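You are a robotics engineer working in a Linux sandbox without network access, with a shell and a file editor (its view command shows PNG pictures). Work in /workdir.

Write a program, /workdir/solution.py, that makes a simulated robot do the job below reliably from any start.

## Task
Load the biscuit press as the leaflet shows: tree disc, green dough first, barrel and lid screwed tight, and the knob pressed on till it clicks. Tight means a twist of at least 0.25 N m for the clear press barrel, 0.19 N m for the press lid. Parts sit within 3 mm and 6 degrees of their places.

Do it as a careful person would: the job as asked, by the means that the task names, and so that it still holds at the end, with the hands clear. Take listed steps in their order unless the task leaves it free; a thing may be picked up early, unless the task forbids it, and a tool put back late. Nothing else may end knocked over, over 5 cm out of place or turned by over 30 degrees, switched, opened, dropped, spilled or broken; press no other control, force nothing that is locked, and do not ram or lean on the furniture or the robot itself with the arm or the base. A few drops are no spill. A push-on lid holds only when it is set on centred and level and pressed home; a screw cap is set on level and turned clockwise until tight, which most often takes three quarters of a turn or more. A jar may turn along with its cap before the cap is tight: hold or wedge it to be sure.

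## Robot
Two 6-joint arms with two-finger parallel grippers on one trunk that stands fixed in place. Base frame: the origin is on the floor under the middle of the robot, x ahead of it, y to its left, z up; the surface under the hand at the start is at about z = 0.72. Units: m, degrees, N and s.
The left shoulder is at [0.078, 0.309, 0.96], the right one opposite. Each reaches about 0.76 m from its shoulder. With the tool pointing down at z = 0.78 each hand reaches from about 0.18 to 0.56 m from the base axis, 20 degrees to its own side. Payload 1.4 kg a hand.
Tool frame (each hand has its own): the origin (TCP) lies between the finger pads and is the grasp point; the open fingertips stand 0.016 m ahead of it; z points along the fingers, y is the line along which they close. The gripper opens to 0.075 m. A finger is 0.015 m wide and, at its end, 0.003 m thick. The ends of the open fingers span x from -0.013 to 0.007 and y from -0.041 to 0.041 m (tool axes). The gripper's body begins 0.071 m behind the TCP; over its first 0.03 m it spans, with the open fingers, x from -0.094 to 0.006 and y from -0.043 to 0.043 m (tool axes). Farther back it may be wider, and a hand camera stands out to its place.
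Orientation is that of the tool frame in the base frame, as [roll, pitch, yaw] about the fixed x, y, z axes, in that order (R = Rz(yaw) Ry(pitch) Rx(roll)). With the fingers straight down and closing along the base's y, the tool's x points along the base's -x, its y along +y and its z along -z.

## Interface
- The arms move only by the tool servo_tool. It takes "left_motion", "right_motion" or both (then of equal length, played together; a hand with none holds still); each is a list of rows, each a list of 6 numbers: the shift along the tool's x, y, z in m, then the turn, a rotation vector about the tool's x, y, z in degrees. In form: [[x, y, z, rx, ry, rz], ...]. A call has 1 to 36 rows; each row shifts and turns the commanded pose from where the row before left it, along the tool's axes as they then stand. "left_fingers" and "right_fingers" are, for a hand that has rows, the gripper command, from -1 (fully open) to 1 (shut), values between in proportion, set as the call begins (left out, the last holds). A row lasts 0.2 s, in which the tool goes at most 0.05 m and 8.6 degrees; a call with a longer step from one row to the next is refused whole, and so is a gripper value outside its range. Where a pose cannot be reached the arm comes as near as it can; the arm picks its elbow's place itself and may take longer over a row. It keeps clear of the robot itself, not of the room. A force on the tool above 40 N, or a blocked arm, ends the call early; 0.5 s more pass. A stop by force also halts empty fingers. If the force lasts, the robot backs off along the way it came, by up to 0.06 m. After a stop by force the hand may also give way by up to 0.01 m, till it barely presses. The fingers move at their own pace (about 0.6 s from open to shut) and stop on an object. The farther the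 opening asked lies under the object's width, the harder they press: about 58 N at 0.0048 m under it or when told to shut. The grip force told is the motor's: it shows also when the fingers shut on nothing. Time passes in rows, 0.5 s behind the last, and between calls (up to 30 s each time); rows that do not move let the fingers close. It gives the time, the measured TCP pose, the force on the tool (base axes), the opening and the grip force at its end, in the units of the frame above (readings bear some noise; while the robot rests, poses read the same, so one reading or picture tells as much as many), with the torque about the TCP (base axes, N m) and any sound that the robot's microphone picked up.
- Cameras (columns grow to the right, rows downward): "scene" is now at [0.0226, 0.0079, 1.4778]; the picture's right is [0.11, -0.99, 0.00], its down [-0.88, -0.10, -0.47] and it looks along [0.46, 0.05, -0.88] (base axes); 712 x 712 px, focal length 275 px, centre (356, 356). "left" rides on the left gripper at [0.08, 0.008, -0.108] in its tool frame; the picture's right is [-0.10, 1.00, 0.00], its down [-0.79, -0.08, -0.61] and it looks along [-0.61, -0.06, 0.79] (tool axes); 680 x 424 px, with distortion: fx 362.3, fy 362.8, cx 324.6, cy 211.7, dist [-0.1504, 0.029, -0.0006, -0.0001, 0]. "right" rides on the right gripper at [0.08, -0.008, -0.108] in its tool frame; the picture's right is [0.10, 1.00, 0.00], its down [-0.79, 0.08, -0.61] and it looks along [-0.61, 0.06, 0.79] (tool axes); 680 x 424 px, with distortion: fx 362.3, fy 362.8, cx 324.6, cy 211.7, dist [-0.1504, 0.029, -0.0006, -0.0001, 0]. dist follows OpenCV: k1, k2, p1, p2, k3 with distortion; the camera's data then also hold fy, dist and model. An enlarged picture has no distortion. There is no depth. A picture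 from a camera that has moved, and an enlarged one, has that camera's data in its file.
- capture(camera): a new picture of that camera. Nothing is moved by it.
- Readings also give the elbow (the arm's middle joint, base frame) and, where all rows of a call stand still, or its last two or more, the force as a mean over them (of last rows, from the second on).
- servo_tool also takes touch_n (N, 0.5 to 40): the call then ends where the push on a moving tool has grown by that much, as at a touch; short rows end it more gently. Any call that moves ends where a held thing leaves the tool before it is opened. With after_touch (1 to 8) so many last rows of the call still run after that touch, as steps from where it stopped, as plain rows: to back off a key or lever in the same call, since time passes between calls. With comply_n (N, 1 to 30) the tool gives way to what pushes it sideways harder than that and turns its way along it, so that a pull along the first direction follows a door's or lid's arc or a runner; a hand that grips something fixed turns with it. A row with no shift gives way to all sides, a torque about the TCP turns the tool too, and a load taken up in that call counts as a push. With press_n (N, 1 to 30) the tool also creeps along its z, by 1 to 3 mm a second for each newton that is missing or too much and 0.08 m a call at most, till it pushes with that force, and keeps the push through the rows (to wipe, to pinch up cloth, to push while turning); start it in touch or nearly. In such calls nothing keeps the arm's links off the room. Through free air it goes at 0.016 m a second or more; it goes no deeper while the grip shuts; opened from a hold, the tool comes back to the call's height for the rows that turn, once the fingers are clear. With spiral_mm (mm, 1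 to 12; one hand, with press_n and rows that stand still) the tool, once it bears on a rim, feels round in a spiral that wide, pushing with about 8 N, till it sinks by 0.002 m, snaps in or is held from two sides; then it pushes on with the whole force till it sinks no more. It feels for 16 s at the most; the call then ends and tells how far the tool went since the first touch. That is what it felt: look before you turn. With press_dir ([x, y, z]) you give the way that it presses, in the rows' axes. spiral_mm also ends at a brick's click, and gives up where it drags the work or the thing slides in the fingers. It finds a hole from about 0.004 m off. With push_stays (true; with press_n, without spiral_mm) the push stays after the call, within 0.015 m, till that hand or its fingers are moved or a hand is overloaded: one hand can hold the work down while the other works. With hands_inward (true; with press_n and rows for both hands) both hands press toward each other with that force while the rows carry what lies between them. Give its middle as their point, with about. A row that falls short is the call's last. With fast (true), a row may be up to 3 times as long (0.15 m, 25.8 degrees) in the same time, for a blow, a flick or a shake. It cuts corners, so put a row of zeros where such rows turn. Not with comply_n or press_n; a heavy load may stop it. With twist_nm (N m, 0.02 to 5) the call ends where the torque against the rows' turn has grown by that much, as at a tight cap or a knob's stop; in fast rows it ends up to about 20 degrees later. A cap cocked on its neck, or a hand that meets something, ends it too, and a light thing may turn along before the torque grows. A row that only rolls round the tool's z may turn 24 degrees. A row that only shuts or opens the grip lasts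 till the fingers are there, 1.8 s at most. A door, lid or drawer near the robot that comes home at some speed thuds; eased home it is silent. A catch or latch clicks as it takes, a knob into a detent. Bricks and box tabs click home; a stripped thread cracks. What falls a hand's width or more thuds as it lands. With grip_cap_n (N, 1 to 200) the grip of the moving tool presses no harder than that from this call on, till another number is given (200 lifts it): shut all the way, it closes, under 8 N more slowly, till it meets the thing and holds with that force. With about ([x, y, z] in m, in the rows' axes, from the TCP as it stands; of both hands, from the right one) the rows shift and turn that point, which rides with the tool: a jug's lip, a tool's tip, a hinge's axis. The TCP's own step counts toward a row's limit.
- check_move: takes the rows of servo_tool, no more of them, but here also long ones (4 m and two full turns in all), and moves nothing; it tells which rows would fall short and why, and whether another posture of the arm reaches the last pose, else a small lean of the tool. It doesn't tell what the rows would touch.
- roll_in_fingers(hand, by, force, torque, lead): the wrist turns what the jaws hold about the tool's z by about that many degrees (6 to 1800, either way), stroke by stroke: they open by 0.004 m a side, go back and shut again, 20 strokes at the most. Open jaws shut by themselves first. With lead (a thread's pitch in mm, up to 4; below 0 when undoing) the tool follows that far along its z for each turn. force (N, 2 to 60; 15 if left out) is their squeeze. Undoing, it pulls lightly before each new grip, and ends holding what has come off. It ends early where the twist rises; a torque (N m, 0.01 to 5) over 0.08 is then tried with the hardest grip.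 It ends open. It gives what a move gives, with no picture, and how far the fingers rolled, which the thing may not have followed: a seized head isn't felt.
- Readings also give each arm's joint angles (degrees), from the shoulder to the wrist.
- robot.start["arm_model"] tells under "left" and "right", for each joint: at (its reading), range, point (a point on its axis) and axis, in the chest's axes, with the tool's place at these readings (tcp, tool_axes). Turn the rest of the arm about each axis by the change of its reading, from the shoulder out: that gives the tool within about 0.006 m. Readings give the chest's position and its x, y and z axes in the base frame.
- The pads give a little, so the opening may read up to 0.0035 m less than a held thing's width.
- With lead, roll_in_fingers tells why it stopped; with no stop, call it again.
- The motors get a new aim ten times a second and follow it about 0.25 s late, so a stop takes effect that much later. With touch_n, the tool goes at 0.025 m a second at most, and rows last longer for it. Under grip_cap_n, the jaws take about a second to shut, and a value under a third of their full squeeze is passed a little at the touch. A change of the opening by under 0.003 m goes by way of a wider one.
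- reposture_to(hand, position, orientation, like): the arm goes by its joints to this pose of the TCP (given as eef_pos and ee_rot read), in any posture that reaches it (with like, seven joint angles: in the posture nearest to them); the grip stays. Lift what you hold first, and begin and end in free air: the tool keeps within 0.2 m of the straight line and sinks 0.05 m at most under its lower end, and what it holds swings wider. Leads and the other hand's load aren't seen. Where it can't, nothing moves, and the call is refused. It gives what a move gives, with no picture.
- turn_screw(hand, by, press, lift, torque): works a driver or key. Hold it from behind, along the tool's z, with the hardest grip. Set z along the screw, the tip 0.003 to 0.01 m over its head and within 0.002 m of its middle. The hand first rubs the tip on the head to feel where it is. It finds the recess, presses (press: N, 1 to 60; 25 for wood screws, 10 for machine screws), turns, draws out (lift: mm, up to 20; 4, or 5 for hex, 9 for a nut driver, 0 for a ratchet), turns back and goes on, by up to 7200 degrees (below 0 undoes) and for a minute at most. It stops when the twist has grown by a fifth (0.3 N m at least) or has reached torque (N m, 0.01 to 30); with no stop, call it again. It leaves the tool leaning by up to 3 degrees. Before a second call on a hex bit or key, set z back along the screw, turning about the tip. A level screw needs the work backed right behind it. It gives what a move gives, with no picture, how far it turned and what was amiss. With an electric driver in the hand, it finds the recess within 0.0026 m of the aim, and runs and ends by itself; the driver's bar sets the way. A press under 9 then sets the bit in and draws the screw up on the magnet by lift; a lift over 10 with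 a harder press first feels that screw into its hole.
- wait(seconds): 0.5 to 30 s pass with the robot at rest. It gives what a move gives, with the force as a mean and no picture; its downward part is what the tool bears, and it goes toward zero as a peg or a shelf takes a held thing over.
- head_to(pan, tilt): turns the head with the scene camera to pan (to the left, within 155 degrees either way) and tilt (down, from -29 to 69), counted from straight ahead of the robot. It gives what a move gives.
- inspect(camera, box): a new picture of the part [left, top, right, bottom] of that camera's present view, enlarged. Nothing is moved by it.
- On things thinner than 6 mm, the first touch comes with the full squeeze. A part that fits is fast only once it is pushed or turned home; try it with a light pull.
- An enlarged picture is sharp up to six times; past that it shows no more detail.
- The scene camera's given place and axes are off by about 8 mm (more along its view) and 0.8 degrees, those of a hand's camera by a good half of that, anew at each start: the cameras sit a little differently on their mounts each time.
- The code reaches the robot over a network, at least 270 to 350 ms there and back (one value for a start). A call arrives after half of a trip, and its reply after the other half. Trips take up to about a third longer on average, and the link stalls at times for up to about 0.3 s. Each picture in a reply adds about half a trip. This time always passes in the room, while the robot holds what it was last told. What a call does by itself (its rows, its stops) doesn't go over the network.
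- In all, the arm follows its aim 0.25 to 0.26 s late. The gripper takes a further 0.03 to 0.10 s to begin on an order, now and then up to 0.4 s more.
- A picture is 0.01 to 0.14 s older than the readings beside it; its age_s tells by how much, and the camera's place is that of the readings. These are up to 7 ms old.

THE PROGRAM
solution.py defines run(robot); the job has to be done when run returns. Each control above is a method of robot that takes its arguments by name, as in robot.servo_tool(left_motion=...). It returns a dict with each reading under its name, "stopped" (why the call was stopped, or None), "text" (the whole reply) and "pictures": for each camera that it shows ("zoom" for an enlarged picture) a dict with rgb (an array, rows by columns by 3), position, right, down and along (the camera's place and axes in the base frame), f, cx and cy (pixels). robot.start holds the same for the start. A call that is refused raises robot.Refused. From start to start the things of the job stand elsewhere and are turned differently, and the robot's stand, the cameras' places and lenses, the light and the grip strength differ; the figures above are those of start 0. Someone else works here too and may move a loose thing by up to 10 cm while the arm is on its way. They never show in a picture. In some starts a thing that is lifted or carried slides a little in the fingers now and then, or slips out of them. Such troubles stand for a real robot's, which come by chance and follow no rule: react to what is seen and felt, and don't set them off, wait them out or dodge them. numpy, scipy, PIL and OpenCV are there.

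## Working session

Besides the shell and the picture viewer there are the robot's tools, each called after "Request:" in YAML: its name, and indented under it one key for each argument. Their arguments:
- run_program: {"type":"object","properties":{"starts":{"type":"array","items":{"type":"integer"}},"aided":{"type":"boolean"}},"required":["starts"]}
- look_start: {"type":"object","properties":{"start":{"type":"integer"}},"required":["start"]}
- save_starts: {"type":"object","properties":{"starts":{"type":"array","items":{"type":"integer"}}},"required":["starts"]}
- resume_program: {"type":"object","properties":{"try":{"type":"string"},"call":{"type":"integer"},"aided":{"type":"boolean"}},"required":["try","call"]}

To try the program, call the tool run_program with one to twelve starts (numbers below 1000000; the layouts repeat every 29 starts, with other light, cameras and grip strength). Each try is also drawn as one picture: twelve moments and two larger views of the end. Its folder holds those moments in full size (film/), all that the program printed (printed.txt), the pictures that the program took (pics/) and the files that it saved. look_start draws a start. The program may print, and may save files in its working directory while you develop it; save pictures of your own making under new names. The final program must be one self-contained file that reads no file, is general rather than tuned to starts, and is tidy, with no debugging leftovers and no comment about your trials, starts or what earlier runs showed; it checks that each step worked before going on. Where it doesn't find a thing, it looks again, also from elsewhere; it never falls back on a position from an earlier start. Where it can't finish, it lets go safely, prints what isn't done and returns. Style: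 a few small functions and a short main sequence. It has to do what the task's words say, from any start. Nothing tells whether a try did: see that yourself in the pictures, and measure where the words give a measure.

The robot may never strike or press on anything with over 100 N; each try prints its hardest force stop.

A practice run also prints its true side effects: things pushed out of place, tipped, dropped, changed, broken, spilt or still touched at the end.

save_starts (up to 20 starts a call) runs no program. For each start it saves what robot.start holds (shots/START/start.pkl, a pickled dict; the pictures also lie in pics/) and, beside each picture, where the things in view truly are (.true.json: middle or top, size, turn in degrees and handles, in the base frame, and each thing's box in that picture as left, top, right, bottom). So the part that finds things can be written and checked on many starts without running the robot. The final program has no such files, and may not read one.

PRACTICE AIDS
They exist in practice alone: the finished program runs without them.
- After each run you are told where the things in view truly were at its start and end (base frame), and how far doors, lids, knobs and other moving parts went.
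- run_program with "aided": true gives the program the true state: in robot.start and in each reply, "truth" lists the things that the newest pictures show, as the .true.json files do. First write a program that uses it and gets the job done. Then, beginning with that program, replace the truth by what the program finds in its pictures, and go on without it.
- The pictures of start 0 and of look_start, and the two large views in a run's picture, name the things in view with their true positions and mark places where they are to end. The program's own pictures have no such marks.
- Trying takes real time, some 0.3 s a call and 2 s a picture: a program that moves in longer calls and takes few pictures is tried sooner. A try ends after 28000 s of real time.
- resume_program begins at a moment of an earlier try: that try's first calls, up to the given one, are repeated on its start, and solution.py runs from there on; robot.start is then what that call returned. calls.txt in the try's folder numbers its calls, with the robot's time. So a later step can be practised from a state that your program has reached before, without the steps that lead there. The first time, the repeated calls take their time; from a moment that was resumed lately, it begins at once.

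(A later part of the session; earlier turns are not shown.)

```bash
cd /workdir; cat src/4_hand.py src/5_plan.py
```

```text
# ---------------------------------------------------------------- an arm

WIDEST = 0.075
JOINT_RANGES = np.array([(-148, 62), (-88, 118), (30, 165), (-88, 88), (8, 172), (-118, 118)])
FRICTION = np.array([0.3, 0.75, 0.55, 0.4, 0.35, 0.35])  # degrees by which friction lets a joint trail its aim
STIFFNESS = np.radians([80, 80, 80, 10, 10, 10])         # N m per degree
MISREAD = np.array([0.2, 0.2, 0.2, 3.0, 3.0, 3.0])       # degrees by which a joint's reading may be off
FINGER_EDGES = [((7, 2.75, 14.5), (7, 7.5, -12)), ((7, 7.5, -12), (7.2, 14.8, -30)), ((5, 0.26, 16), (-6, 0.26, 16)),
                ((6.5, 0.8, 15.5), (6.5, 1.7, 15.5)), ((-6, 0.26, 16), (-30.5, 0.68, -15))]   # mm, y from the pad


def forward(sign, q):
    """The tool pose of the left (sign 1) or right arm; the joints' axes; the TCP's way per radian of each."""
    axes = [(0, 0, -sign), (0, 1, 0), (0, 1, 0), (0, 1, 0), (0, 0, sign), (-sign, 0, 0)]
    links = [(0.02, 0, 0), (0, 0, 0.264), (0.245, 0, 0.06), (0.074, 0, 0), (0, 0, 0), (0.1663, 0, -0.044)]
    p, R, hinges = np.array([0.06, 0.3 * sign, 0.96]), np.eye(3), []
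    for axis, link, degrees in zip(np.array(axes), links, q - [0, 0, 90, 0, 90, 0]):
        hinges.append((p, R @ axis))
        R = R @ turn(axis * degrees)
        p = p + R @ link
    places, axes = np.array(hinges).transpose(1, 0, 2)
    return (p, R @ turn([0, 90, 0])), axes, np.cross(axes, p - places)


def joints(sign, p, R):
    """The joint angles for one or many tool poses; NaN when out of reach."""
    wrist = p - R @ [0.044, 0, 0.1663] - [0.06, 0.3 * sign, 0.96]
    swivel = np.arctan2(wrist[..., 1], wrist[..., 0])
    local = Rotation.from_rotvec(-swivel[..., None] * UP) * Rotation.from_matrix(R @ turn([0, -90, 0]))
    pitch, yaw, roll = local.as_euler("YZX").T
    x, z = norm(wrist[..., :2]) - 0.02 - 0.074 * np.cos(pitch), wrist[..., 2] + 0.074 * np.sin(pitch)
    upper, lower = 0.264, np.hypot(0.245, 0.06)
    with np.errstate(invalid="ignore"):
        bend = np.arccos((x * x + z * z - upper ** 2 - lower ** 2) / (2 * upper * lower))
    shoulder = np.arctan2(x, z) - np.arctan2(lower * np.sin(bend), upper + lower * np.cos(bend))
    elbow = bend + np.arctan2(0.06, 0.245)
    return np.degrees([-sign * swivel, shoulder, elbow, pitch - shoulder - elbow + np.pi / 2,
                       sign * yaw + np.pi / 2, -sign * roll]).T


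def fit_fingers(view, width):
    """The camera's pose in the tool frame, from how it sees the fingers, and the share of their edges that fits."""
    ends = np.array(FINGER_EDGES) * MM + [0, width / 2, 0]
    start, end = np.concatenate([ends, ends * [1, -1, 1]]).transpose(1, 0, 2)
    points = np.concatenate([start + (end - start) * share for share in np.linspace(0.05, 0.95, 12)])
    normals = unit(np.cross(np.tile(end - start, (12, 1)), points - view.eye))
    contour = points, normals, np.full(len(points), OUTLINE)
    shifts = grid([0.012, 0.014, 0.024], [MM, MM, 2 * MM]) @ view.R.T
    view.eye = view.eye - shifts[agreement(view, contour, shifts, None, 2.5).argmax()]
    for reach in (7, 5, 3, 2, 2):
        shift, twist, match = snap(view, contour, view.eye, reach, (0.02, 0.2), np.zeros(3))
        view.eye, view.R = view.eye - shift, turn(-twist) @ view.R
    return (view.eye, view.R), match


class Hand:
    """An arm with its gripper and camera. Its angles are the readings plus offsets that the camera finds."""

    def __init__(self, robot, side):
        self.robot, self.side, self.sign = robot, side, 1 if side == "left" else -1
        self.reply, self.lens = robot.start, robot.capture(camera=side)["pictures"][side]
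        self.offsets, self.doubt, self.trail = np.zeros(6), np.diag(MISREAD ** 2), FRICTION
        self.aim, self.held, self.drift, self.unsure = self.angles, None, np.zeros(3), 0.03
        (p, R), (eye, axes) = self.reading, camera_pose(self.lens)
        self.mount, self.mount_match = ((eye - p) @ R, R.T @ axes), 0.0

    def read(self, name):
        return np.array(self.reply[f"{self.side}_{name}"])

    @property
    def reading(self):
        return self.read("eef_pos"), Rotation.from_euler("xyz", self.read("ee_rot"), degrees=True).as_matrix()

    @property
    def angles(self):
        return joints(self.sign, *self.reading) + self.offsets

    @property
    def pose(self):
        return self.pose_at(self.angles)

    @property
    def width(self):
        return float(self.read("gripper_width"))

    @property
    def load(self):
        return self.held.carried(self.pose)

    def pose_at(self, q):
        return forward(self.sign, q)[0]

    def leeway(self, q):
        """The degrees left to the nearest joint limit."""
        low, high = JOINT_RANGES.T + self.offsets
        return np.nan_to_num(np.minimum(q - low, high - q).min(-1), nan=-90)

    def outward(self, point):
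        return flat(point - [0.06, 0.3 * self.sign, 0])

    def line(self, start, end, step):
        return [joints(self.sign, *pose) for pose in between(start, end, step)]

    def follow(self, path, width=None):
        """Leads the aim through a list of joint angles."""
        if not np.isfinite(path).all():
            raise Trouble("a pose is out of reach")
        poses = [self.pose_at(self.aim - self.offsets)]
        for q in path:
            poses += between(poses[-1], self.pose_at(q - self.offsets), 0.048, 8.4)
        rows = [np.r_[(b[0] - a[0]) @ a[1], turn_of(a[1].T @ b[1])].round(7).tolist() for a, b in zip(poses, poses[1:])]
        fingers = {} if width is None else {self.side + "_fingers": max(1 - 2 * float(width) / WIDEST, -1.0)}
        for k in range(0, len(rows), 36):
            motion = {self.side + "_motion": rows[k:k + 36]}
            verdict = self.robot.check_move(**motion)["text"] if len(rows) > 2 else ""
            if any(float(m) > 0.015 or float(d) > 5 for m, d in re.findall(r"by ([\d.]+) m and ([\d.]+) deg", verdict)):
                raise Trouble("a pose is out of reach")
            self.reply = self.robot.servo_tool(**motion, **fingers)
            if self.reply["stopped"]:
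                self.aim = self.angles
                raise Trouble(f"the {self.side} arm was stopped")
            self.aim = joints(self.sign, *poses[:k + 37][-1]) + self.offsets
        if self.held and width is None and not self.grips(self.held.shape):
            raise Trouble(f"the {self.held.shape.name} has slipped")

    def fingers(self, width):
        self.follow([self.aim], width)

    def solve(self, pose):
        q = joints(self.sign, *pose)
        if self.leeway(q) < -4:
            raise Trouble("a pose is out of reach")
        return q

    def go(self, pose, step=0.02, push=0.0):
        """Moves the aim in a line. With push, it ends so that the soft joints bear down with that many N."""
        q = self.solve(pose)
        q = q - push * forward(self.sign, q)[2][:, 2] / STIFFNESS
        self.follow(self.line(self.pose_at(self.aim), self.pose_at(q), step))

    def nudge(self, pose, step=0.008, free=True):
        """A straight move that leads each joint, from the outset, by as much as its friction makes it trail."""
        before, gap, q = self.angles, self.aim - self.angles, self.solve(pose)
        way = np.clip((q - before) / (0.7 * FRICTION), -1, 1)
        lead = np.clip(gap + way * np.maximum(self.trail - np.sign(way) * gap, 0), -1.3 * self.trail, 1.3 * self.trail)
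        start = before + 0.2 * gap + 0.8 * lead
        self.follow([start, *self.line(self.pose_at(start), self.pose_at(q + lead), step)])
        if free:
            self.learn(np.sign(way) * ((self.angles - before) * way > 0.25))

    def learn(self, way):
        """After a free move in which the joints last turned that way: corrects what is known of aim and friction."""
        gap = np.clip(self.aim - self.angles, -2 * self.trail, 2 * self.trail)
        surplus = way * gap - abs(way) * self.trail
        self.aim = self.angles + gap - 0.25 * way * surplus
        self.trail = np.clip(self.trail + 0.1 * surplus, 0.5 * FRICTION, 2 * FRICTION)

    def settle(self, pose, within, tries, point=(0, 0, 0), step=0.008):
        """Nudges till a point of the tool frame is within so many mm (x, y, z) of where the pose puts it."""
        for _ in range(tries):
            p, R = self.pose
            if norm((pose[0] - p + (pose[1] - R) @ point) / within) < MM and norm(turn_of(R.T @ pose[1])) < 1.5:
                break
            self.nudge(pose, step)

    def zoom(self, points, margin):
        """An enlarged picture of points that are given in the tool frame."""
        v, lens = (points - self.mount[0]) @ self.mount[1], self.lens
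        depth, size = np.maximum(v[:, 2:], 0.05), np.array(lens["rgb"].shape[1::-1])
        xy = np.concatenate([(v[:, :2] + k * margin) / depth for k in (-1, 1)])
        uv = xy * (1 + lens["dist"][0] * np.minimum(norm(xy)[:, None] ** 2, 1)) * lens["f"] + [lens["cx"], lens["cy"]]
        low, high = np.clip([uv.min(0), uv.max(0)], 0, size)
        half = size / 2 * max(*((high - low) / size), 0.17)
        middle = np.clip((low + high) / 2, half, size - half)
        box = [int(x) for x in (*(middle - half), *(middle + half))]
        return self.robot.inspect(camera=self.side, box=box)["pictures"]["zoom"]

    def look(self, bodies, margin):
        (p, R), camera = self.pose, chain(self.pose, self.mount)
        points = np.concatenate([body.contour(camera[0], 8 * MM)[0] for body in bodies])
        return View(self.zoom((points - p) @ R, margin), camera, (p, R, self.width))

    def calibrate(self):
        """Finds where the camera truly sits, unless that is known already."""
        if self.mount_match < 0.8:
            view = View(self.zoom(np.zeros((1, 3)), 0.042), self.mount)
            self.mount, self.mount_match = max(fit_fingers(view, self.width), (self.mount, self.mount_match),
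                                               key=lambda fitted: fitted[1])

    def own(self, body):
        """A body that the head has seen, where this hand expects it."""
        return body._replace(base=body.base + self.drift)

    def level(self, seen, blur):
        """Learns the offsets from an upright body whose tilt was measured to `blur` degrees; returns it as now seen."""
        pose, axes, _ = forward(self.sign, self.angles)
        H, P = axes[:, :2].T, self.doubt + np.diag((0.08 * MISREAD) ** 2)
        tilt, weight = turn_of(swing(seen.axis, UP))[:2], np.linalg.inv(H @ P @ H.T + np.eye(2) * blur ** 2)
        gain = P @ H.T @ weight * (seen.match > 0.55) / max(tilt @ weight @ tilt / 16, 1)
        self.offsets, self.aim, self.doubt = self.offsets + gain @ tilt, self.aim + gain @ tilt, P - gain @ H @ P
        return seen.seen_from(pose).carried(self.pose)

    def compare(self, seen, known):
        """Learns the drift from a body that hand and head have both seen, unless it has been moved in between."""
        change, limit = seen.middle - self.own(known).middle, 0.028 + self.unsure
        if norm(change) > limit:
            self.drift = self.drift + unit(change) * 0.008
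            raise Trouble(f"the {seen.shape.name} is not where it was")
        self.drift, self.unsure = self.drift + change, 0.0

    def grips(self, shape):
        return abs(self.width + 2 * MM - FITS[shape].width) < 4 * MM


# ---------------------------------------------------------------- planning

PAD = np.array([0.001, 0.0, 0.012])   # the point between the pads through which a gripped part's axis runs
#                      fingertips' height on the part, its width there, its seat in the press, its height as it enters
Fit = namedtuple("Fit", "tips width seat mouth")
ROBOT = np.array([(-10, 0, 0.86, 10.16), (0.06, 0.3, 1, 0.05), (0.06, -0.3, 1, 0.05)])   # its base as posts
INLAND = 0.36   # from this x on, what falls stays well on the table
THREADS = {BARREL: 0.0045, LID: 0.0045}
LEANS = {BARREL: 15, PLUNGER: 30}
FITS = {shape: Fit(*np.array(mm) * MM) for shape, mm in {
    FOOT: (13, 57, 0, 0), DISC: (-4, 47, 13.5, 25.8), BARREL: (74, 48, 16.7, 25.8), GREEN_ROLL: (20, 37, 16, 114.3),
    CREAM_ROLL: (20, 37, 50, 114.3), PLUNGER: (48, 12, 84, 114.3), LID: (3.5, 56, 105.2, 177.6),
    KNOB: (8, 38, 165.5, 177.6)}.items()}


def opening(shape):
    return min(FITS[shape].width + 0.03, WIDEST)


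def hand_hull(width):
    """Balls (x, y, z, radius) in the tool frame that stand for the fingers, gripper, wrist and camera."""
    levels = [(16, -6, 4.5, -3), (3, -16, 4, 1), (-10, -27, 6, 2), (-35, -46, 14, 4), (-64, -70, 26, 6)]
    fingers = [(x, side * (width / MM / 2 + y), z, r) for z, back, y, r in levels
               for x in np.linspace(back, 7, 3) for side in (-1, 1)]
    boxes = [((-44, 0, -85), (45, 45, 12), 10), ((-44, 0, -150), (12, 12, 35), 24), ((88, 0, -120), (9, 16, 9), 19),
             ((35, 0, -135), (25, 1, 1), 15)]
    balls = [np.c_[grid(half, half) + middle, np.full(27, r)] for middle, half, r in boxes]
    return np.concatenate([fingers, *balls]) * MM


def balls_of(body):
    heights = np.linspace(0, body.shape.height, 2 + int(body.shape.height / 0.025))
    return np.array([(*body.at(z), body.shape.radius_at(z)) for z in heights])


def posts_of(body):
    """Upright cylinders (x, y, top, radius) that cover a body."""
    posts = balls_of(body)
    posts[:, 2] += posts[:, 3] * norm(flat(body.axis))
    posts[:-1, 2] = np.maximum(posts[:-1, 2], posts[1:, 2])
    return posts


def clearance(p, R, hull, posts):
    """For each tool pose: how far the hull stays from the posts, and how far above the table."""
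    points = p[:, None] + hull[:, :3] @ R.transpose(0, 2, 1)
    beside = np.hypot(points[..., :1] - posts[:, 0], points[..., 1:2] - posts[:, 1]) - posts[:, 3]
    apart = np.maximum(beside, points[..., 2:] - posts[:, 2]).min(2, initial=1.0)
    return (apart - hull[:, 3]).min(1), (points[..., 2] - hull[:, 3]).min(1) - TABLE


def gripped(shape, lean):
    """A part in the tool frame, gripped with the tool leaning against its axis."""
    axis = UP @ facing(0, lean)
    corner = 0.0065 * abs(axis[0]) + 0.004 * abs(axis[2])
    height = min(FITS[shape].tips + corner, shape.height - 0.003 - corner if abs(lean) > 70 else 1)
    return Body(shape, PAD - axis * height, axis)


def pose_for(held, place, R):
    """The tool pose nearest to orientation R that brings a held part to a place."""
    R = swing(R @ held.axis, place.axis) @ R
    return place.base - R @ held.base, R


def lookout(hand, p, R, sight):
    """Draws tool positions back till the camera has the point `sight` well in its picture."""
    eye, along = p + R @ hand.mount[0], R @ hand.mount[1][:, 2]
    ahead, steepest = unit(flat(along)), np.minimum(np.arcsin(-along[..., 2]) + np.radians(21), 1.5)
    short = (eye - sight)[..., 2] / np.tan(steepest) - ((sight - eye) * ahead).sum(-1)
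    return p - ahead * np.clip(short, 0, 0.16)[..., None]


def approach(hand, held, place, rise, sight, posts, aside=0.0):
    """The best side from which to come down on a place: its score, and the pose from which to look first.

    A part in the hand would hide the sight, so that pose may lie aside."""
    R = turn(np.arange(0, 360, 10)[:, None] * place.axis) @ swing(held.axis, place.axis)
    p = place.base - R @ held.base
    first = lookout(hand, p + UP * (rise + 0.015 + (0 if aside else 2.5 * hand.unsure)), R, sight) + R[..., 1] * aside
    stops = [p, p + UP * rise / 2, p + UP * rise, (p + UP * rise + first) / 2, first]
    q = np.array([joints(hand.sign, stop + hand.drift, R) for stop in stops])
    score, free, bent = np.full(len(R), -np.inf), hand.leeway(q).min(0), q[..., 2].min(0)
    ok, hull = (free > 2) & (bent > 40), hand_hull(opening(held.shape))
    if ok.any():
        apart, above = np.min([clearance(stop[ok], R[ok], hull, posts) for stop in stops], 0)
        for stop in stops[3:] if aside else []:
            apart = np.minimum(apart, clearance(stop[ok], R[ok], balls_of(held), posts)[0])
        room = np.minimum(apart, 6 * above) / MM
        ease = np.minimum(free, 20) + np.minimum(bent, 60) - abs(q[0, :, 5]) / 10 - abs(q[0, :, 4] - 90) / 5
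        ease -= 400 * np.maximum(INLAND - first[:, 0], 0) if aside else 0
        score[ok] = np.where(room < 6, room - 30, np.minimum(room, 12) + (np.minimum(room, 30) + ease[ok]) / 4)
    return score.max(), (first[score.argmax()] + hand.drift, R[score.argmax()])


def delivery(hand, held, place, posts):
    """The approach for a part that is held."""
    return max((approach(hand, held, place, 0.015, np.r_[place.base[:2], TABLE], posts, aside) for aside in (-0.06, 0.06)),
               key=lambda option: option[0])


def raised(hand, pose, height):
    """Joint angles for the pose lifted to at least that height, and drawn in or out as far as the reach asks."""
    p = np.r_[pose[0][:2], max(pose[0][2], height)]
    q = joints(hand.sign, p - np.outer(sorted(np.arange(-0.1, 0.3, 0.01), key=abs), unit(hand.outward(p))), pose[1])
    return q[np.minimum(hand.leeway(q), 1).argmax()]


def travel(hand, pose, posts, width=None):
    """Goes up, across and down to a pose, as low as the things on the table allow."""
    hull, ways = np.concatenate([hand_hull(WIDEST)] + ([balls_of(hand.held)] if hand.held else [])), []
    tall = posts[:, 2] > TABLE + 0.25
    for height in np.arange(TABLE + 0.05, TABLE + 0.37, 0.02):
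        ends = np.array([raised(hand, hand.pose, height), raised(hand, pose, height)])
        if hand.leeway(ends).min() > -2:
            across = np.linspace(*ends, 2 + int(np.ptp(ends, axis=0).max() / (4 if hand.held else 5)))
            p, R = map(np.array, zip(*[hand.pose_at(q) for q in across]))
            room = min(np.min(clearance(p - hand.drift, R, hull, posts[~tall])), 0.03)
            ways.append((room + min(clearance(p - hand.drift, R, hull, posts[tall])[0].min(), 0.005), across))
    if not ways:
        raise Trouble("no way leads there")
    across = max(ways, key=lambda way: way[0])[1]
    hand.follow([*hand.line(hand.pose, hand.pose_at(across[0]), 0.025), *across], width)
    hand.learn(np.sign(across[-1] - across[0]) * (abs(across[-1] - across[0]) > 2))
    hand.settle(pose, (8, 8, 8), 1, step=0.02)
```

```bash
cd /workdir; cat src/6_bench.py
```

```text
# ---------------------------------------------------------------- the table

CELLS = np.mgrid[18:75:8, -64:65:8, :1].reshape(3, -1).T * 0.01 + UP * TABLE
PLAN = (np.mgrid[10:100, -70:71, :1] * 0.01).reshape(3, 90, 141).transpose(1, 2, 0) + UP * TABLE   # a point per cm
TILTS = {BARREL: [90], GREEN_ROLL: [22, 90], CREAM_ROLL: [22, 90], PLUNGER: [100], LID: [180, 90], KNOB: [180, 64]}
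WEIGHTS = {BARREL: (1.6, 0.8), PLUNGER: (0.54, 1.08), CREAM_ROLL: (0.55, 1.1)}   # these show less than the others


def panorama(robot, pan):
    """An enlarged view of the table from the head."""
    robot.head_to(pan=pan, tilt=60)
    lens = robot.start["pictures"]["scene"]
    side, middle, top = int(0.8 * lens["f"]), int(lens["cx"]), int(lens["cy"] - 0.42 * lens["f"])
    left, right = (robot.inspect(camera="scene", box=[x, top, x + side, top + side])["pictures"]["zoom"]
                   for x in (middle - side, middle))
    exposure = np.median((left["rgb"][:, -4:].mean(1) + 1) / (right["rgb"][:, :4].mean(1) + 1), 0)
    return View({**left, "rgb": np.hstack([left["rgb"], right["rgb"] * exposure])}, camera_pose(left))


def resting(shape, axis=UP, floor=0.0):
    """The part with that axis, resting on a floor with its middle over the origin."""
    r, z = shape.section.T
    drop = ((shape.height / 2 - z) * axis[2] + r * norm(flat(axis))).max()
    return Body(shape, UP * (floor + drop) - axis * shape.height / 2, axis)


def stances(shape):
    """The ways in which a part may rest, in groups, the likeliest first."""
    yield [resting(shape, floor=0.02 if shape in (DISC, STAR, HEART) else 0)]
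    for tilt in TILTS.get(shape, []):
        count = int(np.ceil(150 * shape.height * np.sin(np.radians(tilt)) + 6 * (tilt < 170)))
        yield [resting(shape, turn(UP * 360 * k / count) @ turn([0, tilt, 0]) @ UP) for k in range(count)]


def proof(view, body):
    """How surely a body is seen, by edges of all directions; 1 or more is sure. The press must show its red foot."""
    if isinstance(body.shape, Stack):
        red = search(view, body._replace(shape=FOOT), grid([3 * MM, 3 * MM, 0], [MM, MM, 1]), 1.5 * MM).match
        return (red > 0.06) * body.match / (0.43 if len(body.shape.rings) else 0.57)
    contour = body.contour(view.eye, 1.5 * MM)
    sectors = heading((contour[1] @ view.R).T) // 45
    edges = [agreement(view, [c[sectors == k] for c in contour], np.zeros((1, 3)), None, 0.5) for k in set(sectors)]
    return np.dot(WEIGHTS.get(body.shape, (0.5, 1)), (body.match, np.mean(edges))) + 0.03 * (body.axis[2] > 0.98)


def spot(view, groups, cells, taken):
    """The part resting like one of the models in the cells, clear of the bodies that are taken, with its proof as match."""
    found = [groups[0][0]]
    for models in groups:
        for body in scan(view, models, cells):
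            axis = body.axis if angle(body.axis, UP) > 12 else UP
            middle = view.toward(body.middle, TABLE + models[0].middle[2])
            if norm(middle - body.middle) < 0.05 and all(norm(flat(middle - other.middle)) > 0.03 for other in taken):
                hidden = any(other.hides(view.eye, middle[None])[0] for other in taken)
                found.append(Body(body.shape, middle - axis * body.shape.height / 2, axis, proof(view, body) - 0.2 * hidden))
    return best(found)


def likeliest(view, body):
    """The body, or the same part resting there in another way if that is seen more surely."""
    groups = stances(body.shape) if body.shape.colour and body.shape in TILTS and body.match < 0.9 else []
    rivals = [rival for models in groups for rival in scan(view, models, [body.middle - models[0].middle])]
    return max([body, *rivals], key=lambda rival: proof(view, rival) + 0.03 * (rival is body))


class Bench:
    """The robot, where the loose parts are, and which parts are in the press."""

    def __init__(self, robot):
        self.robot, self.hands = robot, [Hand(robot, side) for side in ("left", "right")]
        self.parts, self.loaded, self.needed, self.fixed, self.room = {}, {FOOT: 0.0}, FOOT, ROBOT, None

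    def stack(self, *more):
        """The loaded parts, and more as they would sit if just put in."""
        return Stack(list({**{shape: FITS[shape].seat + THREADS.get(shape, 0) for shape in more}, **self.loaded}.items()))

    @property
    def press(self):
        return self.parts[FOOT]._replace(shape=self.stack())

    @property
    def holder(self):
        return next((hand for hand in self.hands if hand.held), None)

    def by_reach(self, shape):
        return sorted(self.hands, key=lambda hand: norm(hand.outward(self.parts[shape].base)))

    def bodies(self, *without):
        return [body._replace(shape=self.stack(self.needed)) if shape is FOOT else body
                for shape, body in self.parts.items() if shape not in without]

    def posts(self, *without):
        return np.concatenate([self.fixed] + [posts_of(body) for body in self.bodies(*without)])

    def park(self, hand):
        """Takes a hand out of the head's view; what it holds stays low and above the table."""
        pose = np.array([0.31, 0.51 * hand.sign, 0.97]), facing(40 * hand.sign, 10)
        if hand.held and not hand.grips(hand.held.shape):
            self.parts[hand.held.shape], hand.held = Body(hand.held.shape, flat(hand.load.middle) + UP * TABLE), None
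        if hand.held:
            p = np.array([0.4, 0.38 * hand.sign, TABLE + 0.14 + FITS[hand.held.shape].tips])
            pose = hand.pose_at(raised(hand, (p, swing(hand.outward(hand.pose[0]), hand.outward(p)) @ hand.pose[1]), 0))
        elif hand.read("grasp_force") > 5:
            hand.fingers(hand.width + 0.015)
        if norm(hand.pose[0] - pose[0]) > 0.04:
            travel(hand, pose, self.posts(), None if hand.held else WIDEST)
        if hand.width > WIDEST - 2 * MM:
            hand.calibrate()

    def views(self):
        """Views of the table: from the head, then from each hand."""
        for pan in (0, 30, -30):
            yield panorama(self.robot, pan)
        for hand in self.hands:
            for x, y, yaw in () if hand.held else ((0.3, 0.2, -10), (0.45, 0.35, -70)):
                pose = np.array([x, y * hand.sign, 0.98]), facing(yaw * hand.sign)
                travel(hand, hand.pose_at(raised(hand, pose, 0)), self.posts())
                eye, R = chain(hand.pose, hand.mount)
                view = View(hand.zoom(np.zeros((1, 3)), 0.2), (eye - hand.drift, R))
                self.park(hand)
                yield view

    def note(self, view, shape):
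        """Finds a part in the view: where it was, near there, or anywhere; tells whether it did."""
        groups, tries = list(stances(shape)), []
        if shape is FOOT:
            groups = [[Body(stack, np.zeros(3))] for stack in (self.stack(), self.stack(self.needed))]
        if shape in self.parts:
            old = self.parts[shape]
            place, model = flat(old.middle) + UP * TABLE, groups[0] if old.axis[2] > 0.98 else [resting(shape, old.axis)]
            tries = [([model], [place], 1), (groups, place + grid([0.08, 0.08, 0], [0.08, 0.08, 1]), 0.92)]
        taken = [self.press if body.shape is FOOT else body for body in self.parts.values() if body.match]
        for some, cells, least in tries + [([models], CELLS, 1) for models in groups]:
            body = spot(view, some, cells, taken)
            if body.match > (1 if shape is FOOT else least):
                self.parts[shape] = body._replace(shape=shape)
                return True
        return False

    def chart(self, view):
        """Maps the room on the table. Red that is no part is on the leaflet, which the hands must keep clear of."""
        uv, known = view.pixels(PLAN), False
        for *point, radius in np.concatenate([balls_of(body) for body in self.bodies()]):
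            known |= norm(uv - view.pixels(point)) * view.pitch(point) < 1.3 * radius + 0.01
        bare = known | (sample(cv2.erode(view.bare(), np.ones((9, 9))), uv) > 0.5)
        self.room = cv2.distanceTransform(np.uint8(bare), cv2.DIST_L2, 5) * 0.01
        red = view.coloured(REDDISH) * (view.rgb[..., 0] > 0.6 * np.median(view.rgb))
        red = ~known & (sample(cv2.blur(red, (9, 9)), uv) > 0.3)
        front = PLAN[red & (red.cumsum(0) == 1)]
        self.fixed = np.concatenate([ROBOT, np.c_[front + UP * 0.27, np.full(len(front), 0.02)]])

    def survey(self, needed):
        """Takes the hands out of the way and finds the loose things, looking on till the foot and the needed one are seen."""
        self.needed = needed
        for hand in self.hands:
            self.park(hand)
        self.parts = {shape: body._replace(match=0.0) for shape, body in self.parts.items()}
        gone = list(self.loaded)[1:] + [hand.held.shape for hand in self.hands if hand.held]
        missing, first = [shape for shape in (*FITS, STAR, HEART) if shape not in gone], None
        for view in self.views():
            missing, first = [shape for shape in missing if not self.note(view, shape)], first or view
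            if FOOT not in missing and needed not in missing:
                break
        if FOOT in missing:
            raise Trouble("the press foot is not found")
        if needed in missing:
            self.parts.pop(needed, None)
        self.chart(first)

    def merit(self, shape, hand):
        """For each point of the plan, how well a part would stand there: with room around it, and handy to reach."""
        hands = self.hands if shape is FOOT or norm(hand.outward(self.press.base)) > 0.47 else [hand]
        posts, x, y = self.posts(shape), PLAN[..., 0], abs(PLAN[..., 1])
        room = (norm(PLAN[..., None, :2] - posts[:, :2]) - posts[:, 3]).min(2)
        far = abs(np.array([norm(hand.outward(PLAN)) for hand in hands]) - 0.35)
        score = np.minimum(room, 0.08) + np.minimum(room, 0.13) / 3 + 9 * np.minimum(self.room, shape.radius + 0.025)
        effort = np.maximum(far.max(0), 0.04) / 3 + np.maximum(far.min(0), 0.06) * 2 + y / 50 + np.maximum(y, 0.4)
        return score - effort + 2 * np.minimum(x, 0.33) + 0.4 * np.minimum(x, INLAND + 0.02)

    def free_spots(self, shape, hand):
        """Up to five places, well apart, where a part may be put; the best first."""
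        merit, spots = self.merit(shape, hand), []
        least = merit.max() - 0.15
        while len(spots) < 5 and merit.max() > least:
            spots.append(PLAN.reshape(-1, 3)[merit.argmax()])
            merit -= norm(PLAN - spots[-1]) < 0.1
        return spots

    def handy(self):
        """Whether the press stands about as well as it can."""
        merit = self.merit(FOOT, None).ravel()
        return merit[norm(PLAN - self.press.base).argmin()] > merit.max() - 0.025
```

```bash
cd /workdir; cat src/7_job.py
```

```text
# ---------------------------------------------------------------- picking up and setting down

Grip = namedtuple("Grip", "score hand held pose")


def find(view, guess, spread, others=()):
    body = seek(view, guess, spread, others)
    if body.match < 0.42:
        raise Trouble(f"the {body.shape.name} is not seen where it should be")
    return body


def rise(part):
    """How far above its grip the fingers are clear of a part."""
    upright = part.shape.height - FITS[part.shape].tips + 0.018
    return upright if part.axis[2] > 0.8 else part.shape.radius + 0.025


def leans(goal):
    if goal.axis[2] < 0.5:
        return [sign * lean for lean in range(45, 146, 10) for sign in (-1, 1)]
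    return range(0, LEANS.get(goal.shape, 45) + 1, 5) if goal.base[2] > TABLE + 0.015 else range(-65, 66, 5)


def best_grip(bench, hands, goals):
    """The hand, grip and first viewpoint that suit both the part's place and one of its goals."""
    part, options = bench.parts[goals[0].shape], []
    on_press = norm(flat(goals[0].base - bench.press.base)) < MM
    posts, around = bench.posts(part.shape), bench.posts(part.shape, FOOT if on_press else None)
    for hand in hands:
        for lean in leans(goals[0]):
            held = gripped(part.shape, lean)
            pick, pose = approach(hand, held, part, rise(part), part.base, posts)
            put = max(delivery(hand, held, goal, around)[0] for goal in goals) if pick > -np.inf else pick
            options.append(Grip(min(pick, put) + (pick + put) / 4 - min(abs(lean - 15), 60) / 8, hand, held, pose))
    return max(options, key=lambda grip: grip.score)


def check_load(hand, view, others=()):
    """Measures anew how the part sits in the fingers."""
    hand.held = find(view, hand.load, 0.02, others).seen_from(hand.pose)


def come_to_part(bench, grip):
    """Goes to where the hand sees the part, and returns the part as that hand sees it."""
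    hand, known = grip.hand, bench.parts[grip.held.shape]
    travel(hand, grip.pose, bench.posts(), opening(known.shape))
    view = hand.look([hand.own(known)], 0.03 + hand.unsure)
    part = find(view, likeliest(view, seek(view, hand.own(known), 0.03 + hand.unsure)), 0.01)
    if angle(part.axis, UP) < 10:
        part = hand.level(part, 1.0)
    hand.compare(part, known)
    bench.parts[known.shape] = part._replace(base=known.middle - part.axis * part.shape.height / 2)
    if angle(part.axis, known.axis) > 30:
        raise Trouble(f"the {part.shape.name} lies another way")
    return part


def fetch(bench, grip, goals):
    """Picks a part up."""
    shape, hand, part = grip.held.shape, grip.hand, come_to_part(bench, grip)
    grip = best_grip(bench, [hand], goals)
    if grip.score < 0:
        raise Trouble(f"there is no room to grip the {shape.name}")
    p, R = pose_for(grip.held, part, grip.pose[1])
    travel(hand, (p + UP * rise(part), R), bench.posts(shape))
    part = find(hand.look([part], 0.012), part, 0.02)
    p, R = pose_for(grip.held, part, R)
    hand.settle((p + UP * rise(part), R), (6, 6, 20), 2, PAD)
    hand.settle((p, R), (2.5, 2.5, 1.5), 6, PAD)
    hand.fingers(0)
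    if not hand.grips(shape):
        raise Trouble(f"the fingers missed the {shape.name}")
    part = part.seen_from(hand.pose)
    hand.held = Body(shape, part.base * [1, 0, 1], unit(part.axis * [1, 0, 1]))
    del bench.parts[shape]


def let_go(hand):
    hand.go(hand.pose)
    hand.fingers(WIDEST)
    if hand.grips(hand.held.shape):
        hand.fingers(0)
        raise Trouble("the fingers have no room to open")
    hand.held = None


def stands(bench, hand, part):
    """Upright goals on free spots; a part that lies needs a choice of them."""
    return [Body(part.shape, place) for place in bench.free_spots(part.shape, hand)[:1 if part.axis[2] > 0.8 else None]]


def beds(bench, hand, part):
    """Goals on free spots where the part lies so that the hand can stand it up from there."""
    tilt, posts = max(TILTS[part.shape][-1], 85), bench.posts(part.shape)
    goals = [resting(part.shape, turn(UP * yaw) @ turn([0, tilt, 0]) @ UP).carried((place, np.eye(3)))
             for place in bench.free_spots(part.shape, hand) for yaw in range(0, 360, 30)]
    grips = [gripped(part.shape, sign * (tilt - 40)) for sign in (-1, 1)]
    return sorted(goals, key=lambda goal: max(approach(hand, held, goal, rise(goal), goal.base, posts)[0] for held in grips))[-8:]


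def set_down(bench, hand, goals=None):
    """Sets the part that a hand holds down at one of the goals, or else on any free spot."""
    goals = goals or (beds if hand.held.shape in TILTS and hand.held.axis[2] > -0.35 else stands)(bench, hand, hand.held)
    _, (_, R), goal = max(((*delivery(hand, hand.held, goal, bench.posts()), goal) for goal in goals), key=lambda o: o[0])
    p, R = pose_for(hand.held, hand.own(goal), R)
    travel(hand, (p + UP * 0.025, R), bench.posts())
    check_load(hand, hand.look([hand.load], 0.01))
    p, R = pose_for(hand.held, hand.own(goal), R)
    hand.nudge((p - UP * 0.005, R), free=False)
    let_go(hand)
    bench.parts[goal.shape] = goal


def move(bench, shape):
    """Stands the part on a free spot, or else lays it there, or else moves what is in its way. Tells what was moved."""
    part = bench.parts[shape]
    near = [body for body in bench.bodies(shape, FOOT, DISC, STAR, HEART) if norm(body.middle - part.middle) < 0.2]
    for body in [part] + sorted(near, key=lambda body: norm(body.middle - part.middle) - body.shape.height):
        for places in [stands] * int(body.axis[2] > -0.5) + [beds] * int(body.axis[2] < 0.8):
            goals = {hand: places(bench, hand, body) for hand in bench.hands}
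            grip = max((best_grip(bench, [hand], goals[hand]) for hand in bench.hands), key=lambda grip: grip.score)
            if grip.score > 0:
                fetch(bench, grip, goals[grip.hand])
                set_down(bench, grip.hand, goals[grip.hand])
                return body.shape
    raise Trouble(f"there is no room to grip the {shape.name}")


# ---------------------------------------------------------------- at the press

RIMS = {DISC: [], BARREL: [(25.8, 1.3, 4)], GREEN_ROLL: [(114.3, 1.6, 10)], CREAM_ROLL: [(114.3, 1.6, 10)],
        PLUNGER: [(114.3, 0.9, 8)], LID: [(169, 1.6, 6), (155, 1.0, 8), (114.3, 1.0, 4)], KNOB: [(177.6, 1.1, 4)]}
TIGHT = {BARREL: 0.25, LID: 0.19}   # N m
DRAG = 0.12                         # N m that the wrist's friction may add to a twist


def on_axis(press, shape, height):
    return Body(shape, press.at(height), press.axis)


def offset(part, press):
    """How far a part's underside is from the press's axis, and how high up the press."""
    height = (part.base - press.base) @ press.axis
    return norm(part.base - press.at(height)), height


def come_to_press(bench, hand, pose):
    """Goes to a pose from which the hand sees the whole press, and returns the press as that hand sees it."""
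    travel(hand, pose, bench.posts())
    press, load = hand.own(bench.press), [hand.load] if hand.held else []
    view = hand.look([press, *load], 0.02 + hand.unsure)
    if hand.held:
        check_load(hand, view)
    foot = seek(view, press._replace(shape=FOOT), 0.035 + hand.unsure, load)
    press = hand.level(find(view, foot._replace(shape=press.shape), 0.02, load), 0.5)
    hand.compare(press, bench.press)
    return press


def sight(hand, press):
    """Measures the held part and the press in one picture; returns the press."""
    view = hand.look([press, hand.load], 0.008)
    check_load(hand, view, [press])
    return find(view, press, 0.02, [hand.load])


def hover(hand, press, R, height, play, bias=0.0):
    """Holds the part at that height and no farther than play from the axis, or from a line that is bias beside it."""
    for _ in range(8):
        p, R = pose_for(hand.held, on_axis(press, hand.held.shape, height), R)
        hand.settle((p + bias, R), (0.8 * play / MM, 0.8 * play / MM, 2.5), 8, hand.held.base)
        press = sight(hand, press)
        if offset(hand.load, press._replace(base=press.base + bias))[0] < play:
            break
    return press


def pass_rim(hand, press, R, rim, play, depth):
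    """Lowers the part past a rim by depth. Whenever it lands on the rim, the next aim is more to the other side."""
    bias = np.zeros(3)
    for _ in range(7):
        press = hover(hand, press, R, rim + 0.004, play, bias)
        p, R = pose_for(hand.held, on_axis(press, hand.held.shape, rim - depth - 0.003), R)
        hand.nudge((p + bias, R), 0.004, free=False)
        press = sight(hand, press)
        if offset(hand.load, press)[1] < rim - depth / 2:
            return press
        bias = 0.7 * bias + 0.8 * MM * unit(flat(press.at(rim) - hand.load.base))
        hand.nudge((hand.pose[0] + UP * 0.008, hand.pose[1]))
        press = sight(hand, press)
    raise Trouble(f"the {hand.held.shape.name} does not go in")


def click(hand):
    p, R = hand.pose
    for push in (10, 20, 30):
        hand.go((p - UP * 0.008, R), 0.01, push=push)
        if "snap" in hand.reply["text"] or "click" in hand.reply["text"]:
            return
    raise Trouble("the knob does not click")


def put_in(bench, hand):
    shape = hand.held.shape
    pose = delivery(hand, hand.held, on_axis(bench.press, shape, FITS[shape].mouth), bench.posts(FOOT))[1]
    press, R = come_to_press(bench, hand, pose), pose[1]
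    hand.nudge(pose_for(hand.held, on_axis(press, shape, FITS[shape].mouth + 0.018), R), 0.015)
    press = sight(hand, press)
    for rim in RIMS[shape]:
        press = pass_rim(hand, press, R, *np.array(rim) * MM)
    if shape is DISC:
        tips = (hand_hull(0)[:6, :3] - hand.held.base) @ hand.held.axis
        press = hover(hand, press, R, FITS[DISC].mouth + 0.005 - tips.min(), MM)
    if shape is PLUNGER:
        hand.nudge(pose_for(hand.held, on_axis(press, shape, FITS[shape].seat + 0.002), R), free=False)
    if shape is KNOB:
        click(hand)
    let_go(hand)
    try:
        return check_seat(bench, hand, press, shape)
    except Trouble:
        return look_down(bench, hand, shape)


def dough_in(view, roll):
    """How clearly the colour of a roll's top shows through the barrel, from 0 to 1."""
    disc = grid([0.016, 0.016, 0], [MM, MM, 1])
    points = roll.at(roll.shape.height) + disc[norm(disc) < 0.016]
    red, green, blue = sample(view.rgb, view.pixels(points)[None])[0][view.shows(points)].sum(0) + 1
    tint = green - (red + blue) / 2 if roll.shape is GREEN_ROLL else min((red - blue) / 1.6, 3 * (red - green))
    return np.clip(7 * tint / green, 0, 1)


def check_seat(bench, hand, press, shape):
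    """Measures how a part sits in the press, and books it in if it sits right; returns the press and the part."""
    press = press._replace(shape=Stack([part for part in bench.loaded.items() if part[0] is not shape]))
    low, high = FITS[shape].seat, FITS[shape].seat + THREADS.get(shape, 0)
    view = hand.look([press, on_axis(press, shape, high)], 0.01)
    press = find(view, press, 0.02, [on_axis(press, shape, low)])
    part = on_axis(press, shape, (low + high) / 2)
    part = part._replace(match=dough_in(view, part)) if shape in ROLLS else seek(view, part, 0.012, [press])
    aside, height = offset(part, press)
    if part.match < 0.4 or aside > 2.5 * MM or angle(part.axis, press.axis) > 5 or not low - 0.003 < height < high + 0.003:
        raise Trouble(f"the {shape.name} is not seen in its place")
    bench.loaded[shape] = height
    return press, part


def look_down(bench, hand, shape):
    """Goes straight above the place of a part and checks it from there; returns the press and the part."""
    R, above = facing(heading(hand.outward(bench.press.base)) + 90), max(FITS[shape].seat, FITS[shape].mouth - 0.07) + 0.07
    pose = pose_for(gripped(shape, 0), on_axis(hand.own(bench.press), shape, above), R)
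    return check_seat(bench, hand, come_to_press(bench, hand, pose), shape)


def stroke(hand, push):
    """Grips and, bearing down, turns half a turn clockwise or till the thread ends; returns the twists at its end."""
    hand.fingers(0)
    (p, R), twists = hand.pose, []
    for degrees in range(0, 181, 30):
        pose = p, turn(-degrees * UP) @ R
        hand.go(pose, 0.015, push=push)
        twists += [twist for twist in hand.read("wrist_torque")[2:] if degrees and twist > 2 * DRAG]
        if len(twists) > 1:
            break
    hand.go(pose, 0.015)
    return twists


def tighten(bench, shape):
    """Screws the part down from above, bearing on it so that the foot stands still till the thread is tight."""
    hand, held, twists = bench.by_reach(FOOT)[0], gripped(shape, 0), []
    (press, part), R = look_down(bench, hand, shape), hand.pose[1]
    for _ in range(9):
        hand.nudge(pose_for(held, on_axis(press, shape, bench.loaded[shape] + 0.002), R), 0.015)
        press, part = check_seat(bench, hand, press, shape)
        if sum(twist > TIGHT[shape] + DRAG for twist in twists) > 1 and bench.loaded[shape] < FITS[shape].seat + MM:
            return True
        hand.settle(pose_for(held, part._replace(axis=press.axis), R), (2, 2, 2), 5)
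        start = hand.pose
        twists += stroke(hand, (30 if shape is BARREL else 26) + 2 * min(len(twists), 3))
        press = press._replace(base=np.r_[press.seen_from(start).carried(hand.pose).base[:2], press.base[2]])
        hand.held = held
        let_go(hand)
        hand.go((hand.pose[0], turn(-90 * UP) @ start[1]))
    raise Trouble(f"the {shape.name} does not get tight")


# ---------------------------------------------------------------- the job

def set_out(bench, shape):
    if bench.holder:
        moved = bench.holder.held.shape
        set_down(bench, bench.holder)
        return moved is shape
    return bench.handy() or move(bench, shape) is shape


def load(bench, shape):
    goal, hand = on_axis(bench.press, shape, FITS[shape].mouth), bench.holder
    if hand and (hand.held.shape is not shape or delivery(hand, hand.held, goal, bench.posts(FOOT))[0] < 0
                 or angle(hand.held.axis, -UP) > LEANS.get(shape, 45) + 12):
        return set_down(bench, hand)
    if not hand and shape not in bench.parts:
        return look_down(bench, bench.by_reach(FOOT)[0], shape)
    if not hand:
        grip = best_grip(bench, bench.hands, [goal])
        if grip.score < 0:
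            move(bench, shape)
            return False
        fetch(bench, grip, [goal])
    return put_in(bench, bench.holder)


def persist(bench, step, shape):
    """Looks at the table and works on a step till it is done; tells whether it got done."""
    for _ in range(10):
        try:
            bench.survey(shape)
            if step(bench, shape):
                return True
        except (Trouble, bench.robot.Refused) as trouble:
            print(f"{step.__name__} {shape.name}: {trouble}")
    return False


def withdraw(bench):
    """Sets down whatever is still held and takes the hands clear."""
    for hand in bench.hands:
        for action in [set_down] * bool(hand.held) + [Bench.park]:
            try:
                action(bench, hand)
            except (Trouble, bench.robot.Refused) as trouble:
                print(f"withdraw: {trouble}")


def run(robot):
    bench = Bench(robot)
    steps = [(set_out, FOOT), (load, DISC), (load, BARREL), (tighten, BARREL), (load, GREEN_ROLL), (load, CREAM_ROLL),
             (load, PLUNGER), (load, LID), (tighten, LID), (load, KNOB)]
    while steps and persist(bench, *steps[0]):
        del steps[0]
    withdraw(bench)
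    print("not done: " + ", ".join(f"{step.__name__} {shape.name}" for step, shape in steps) if steps else "done")
```

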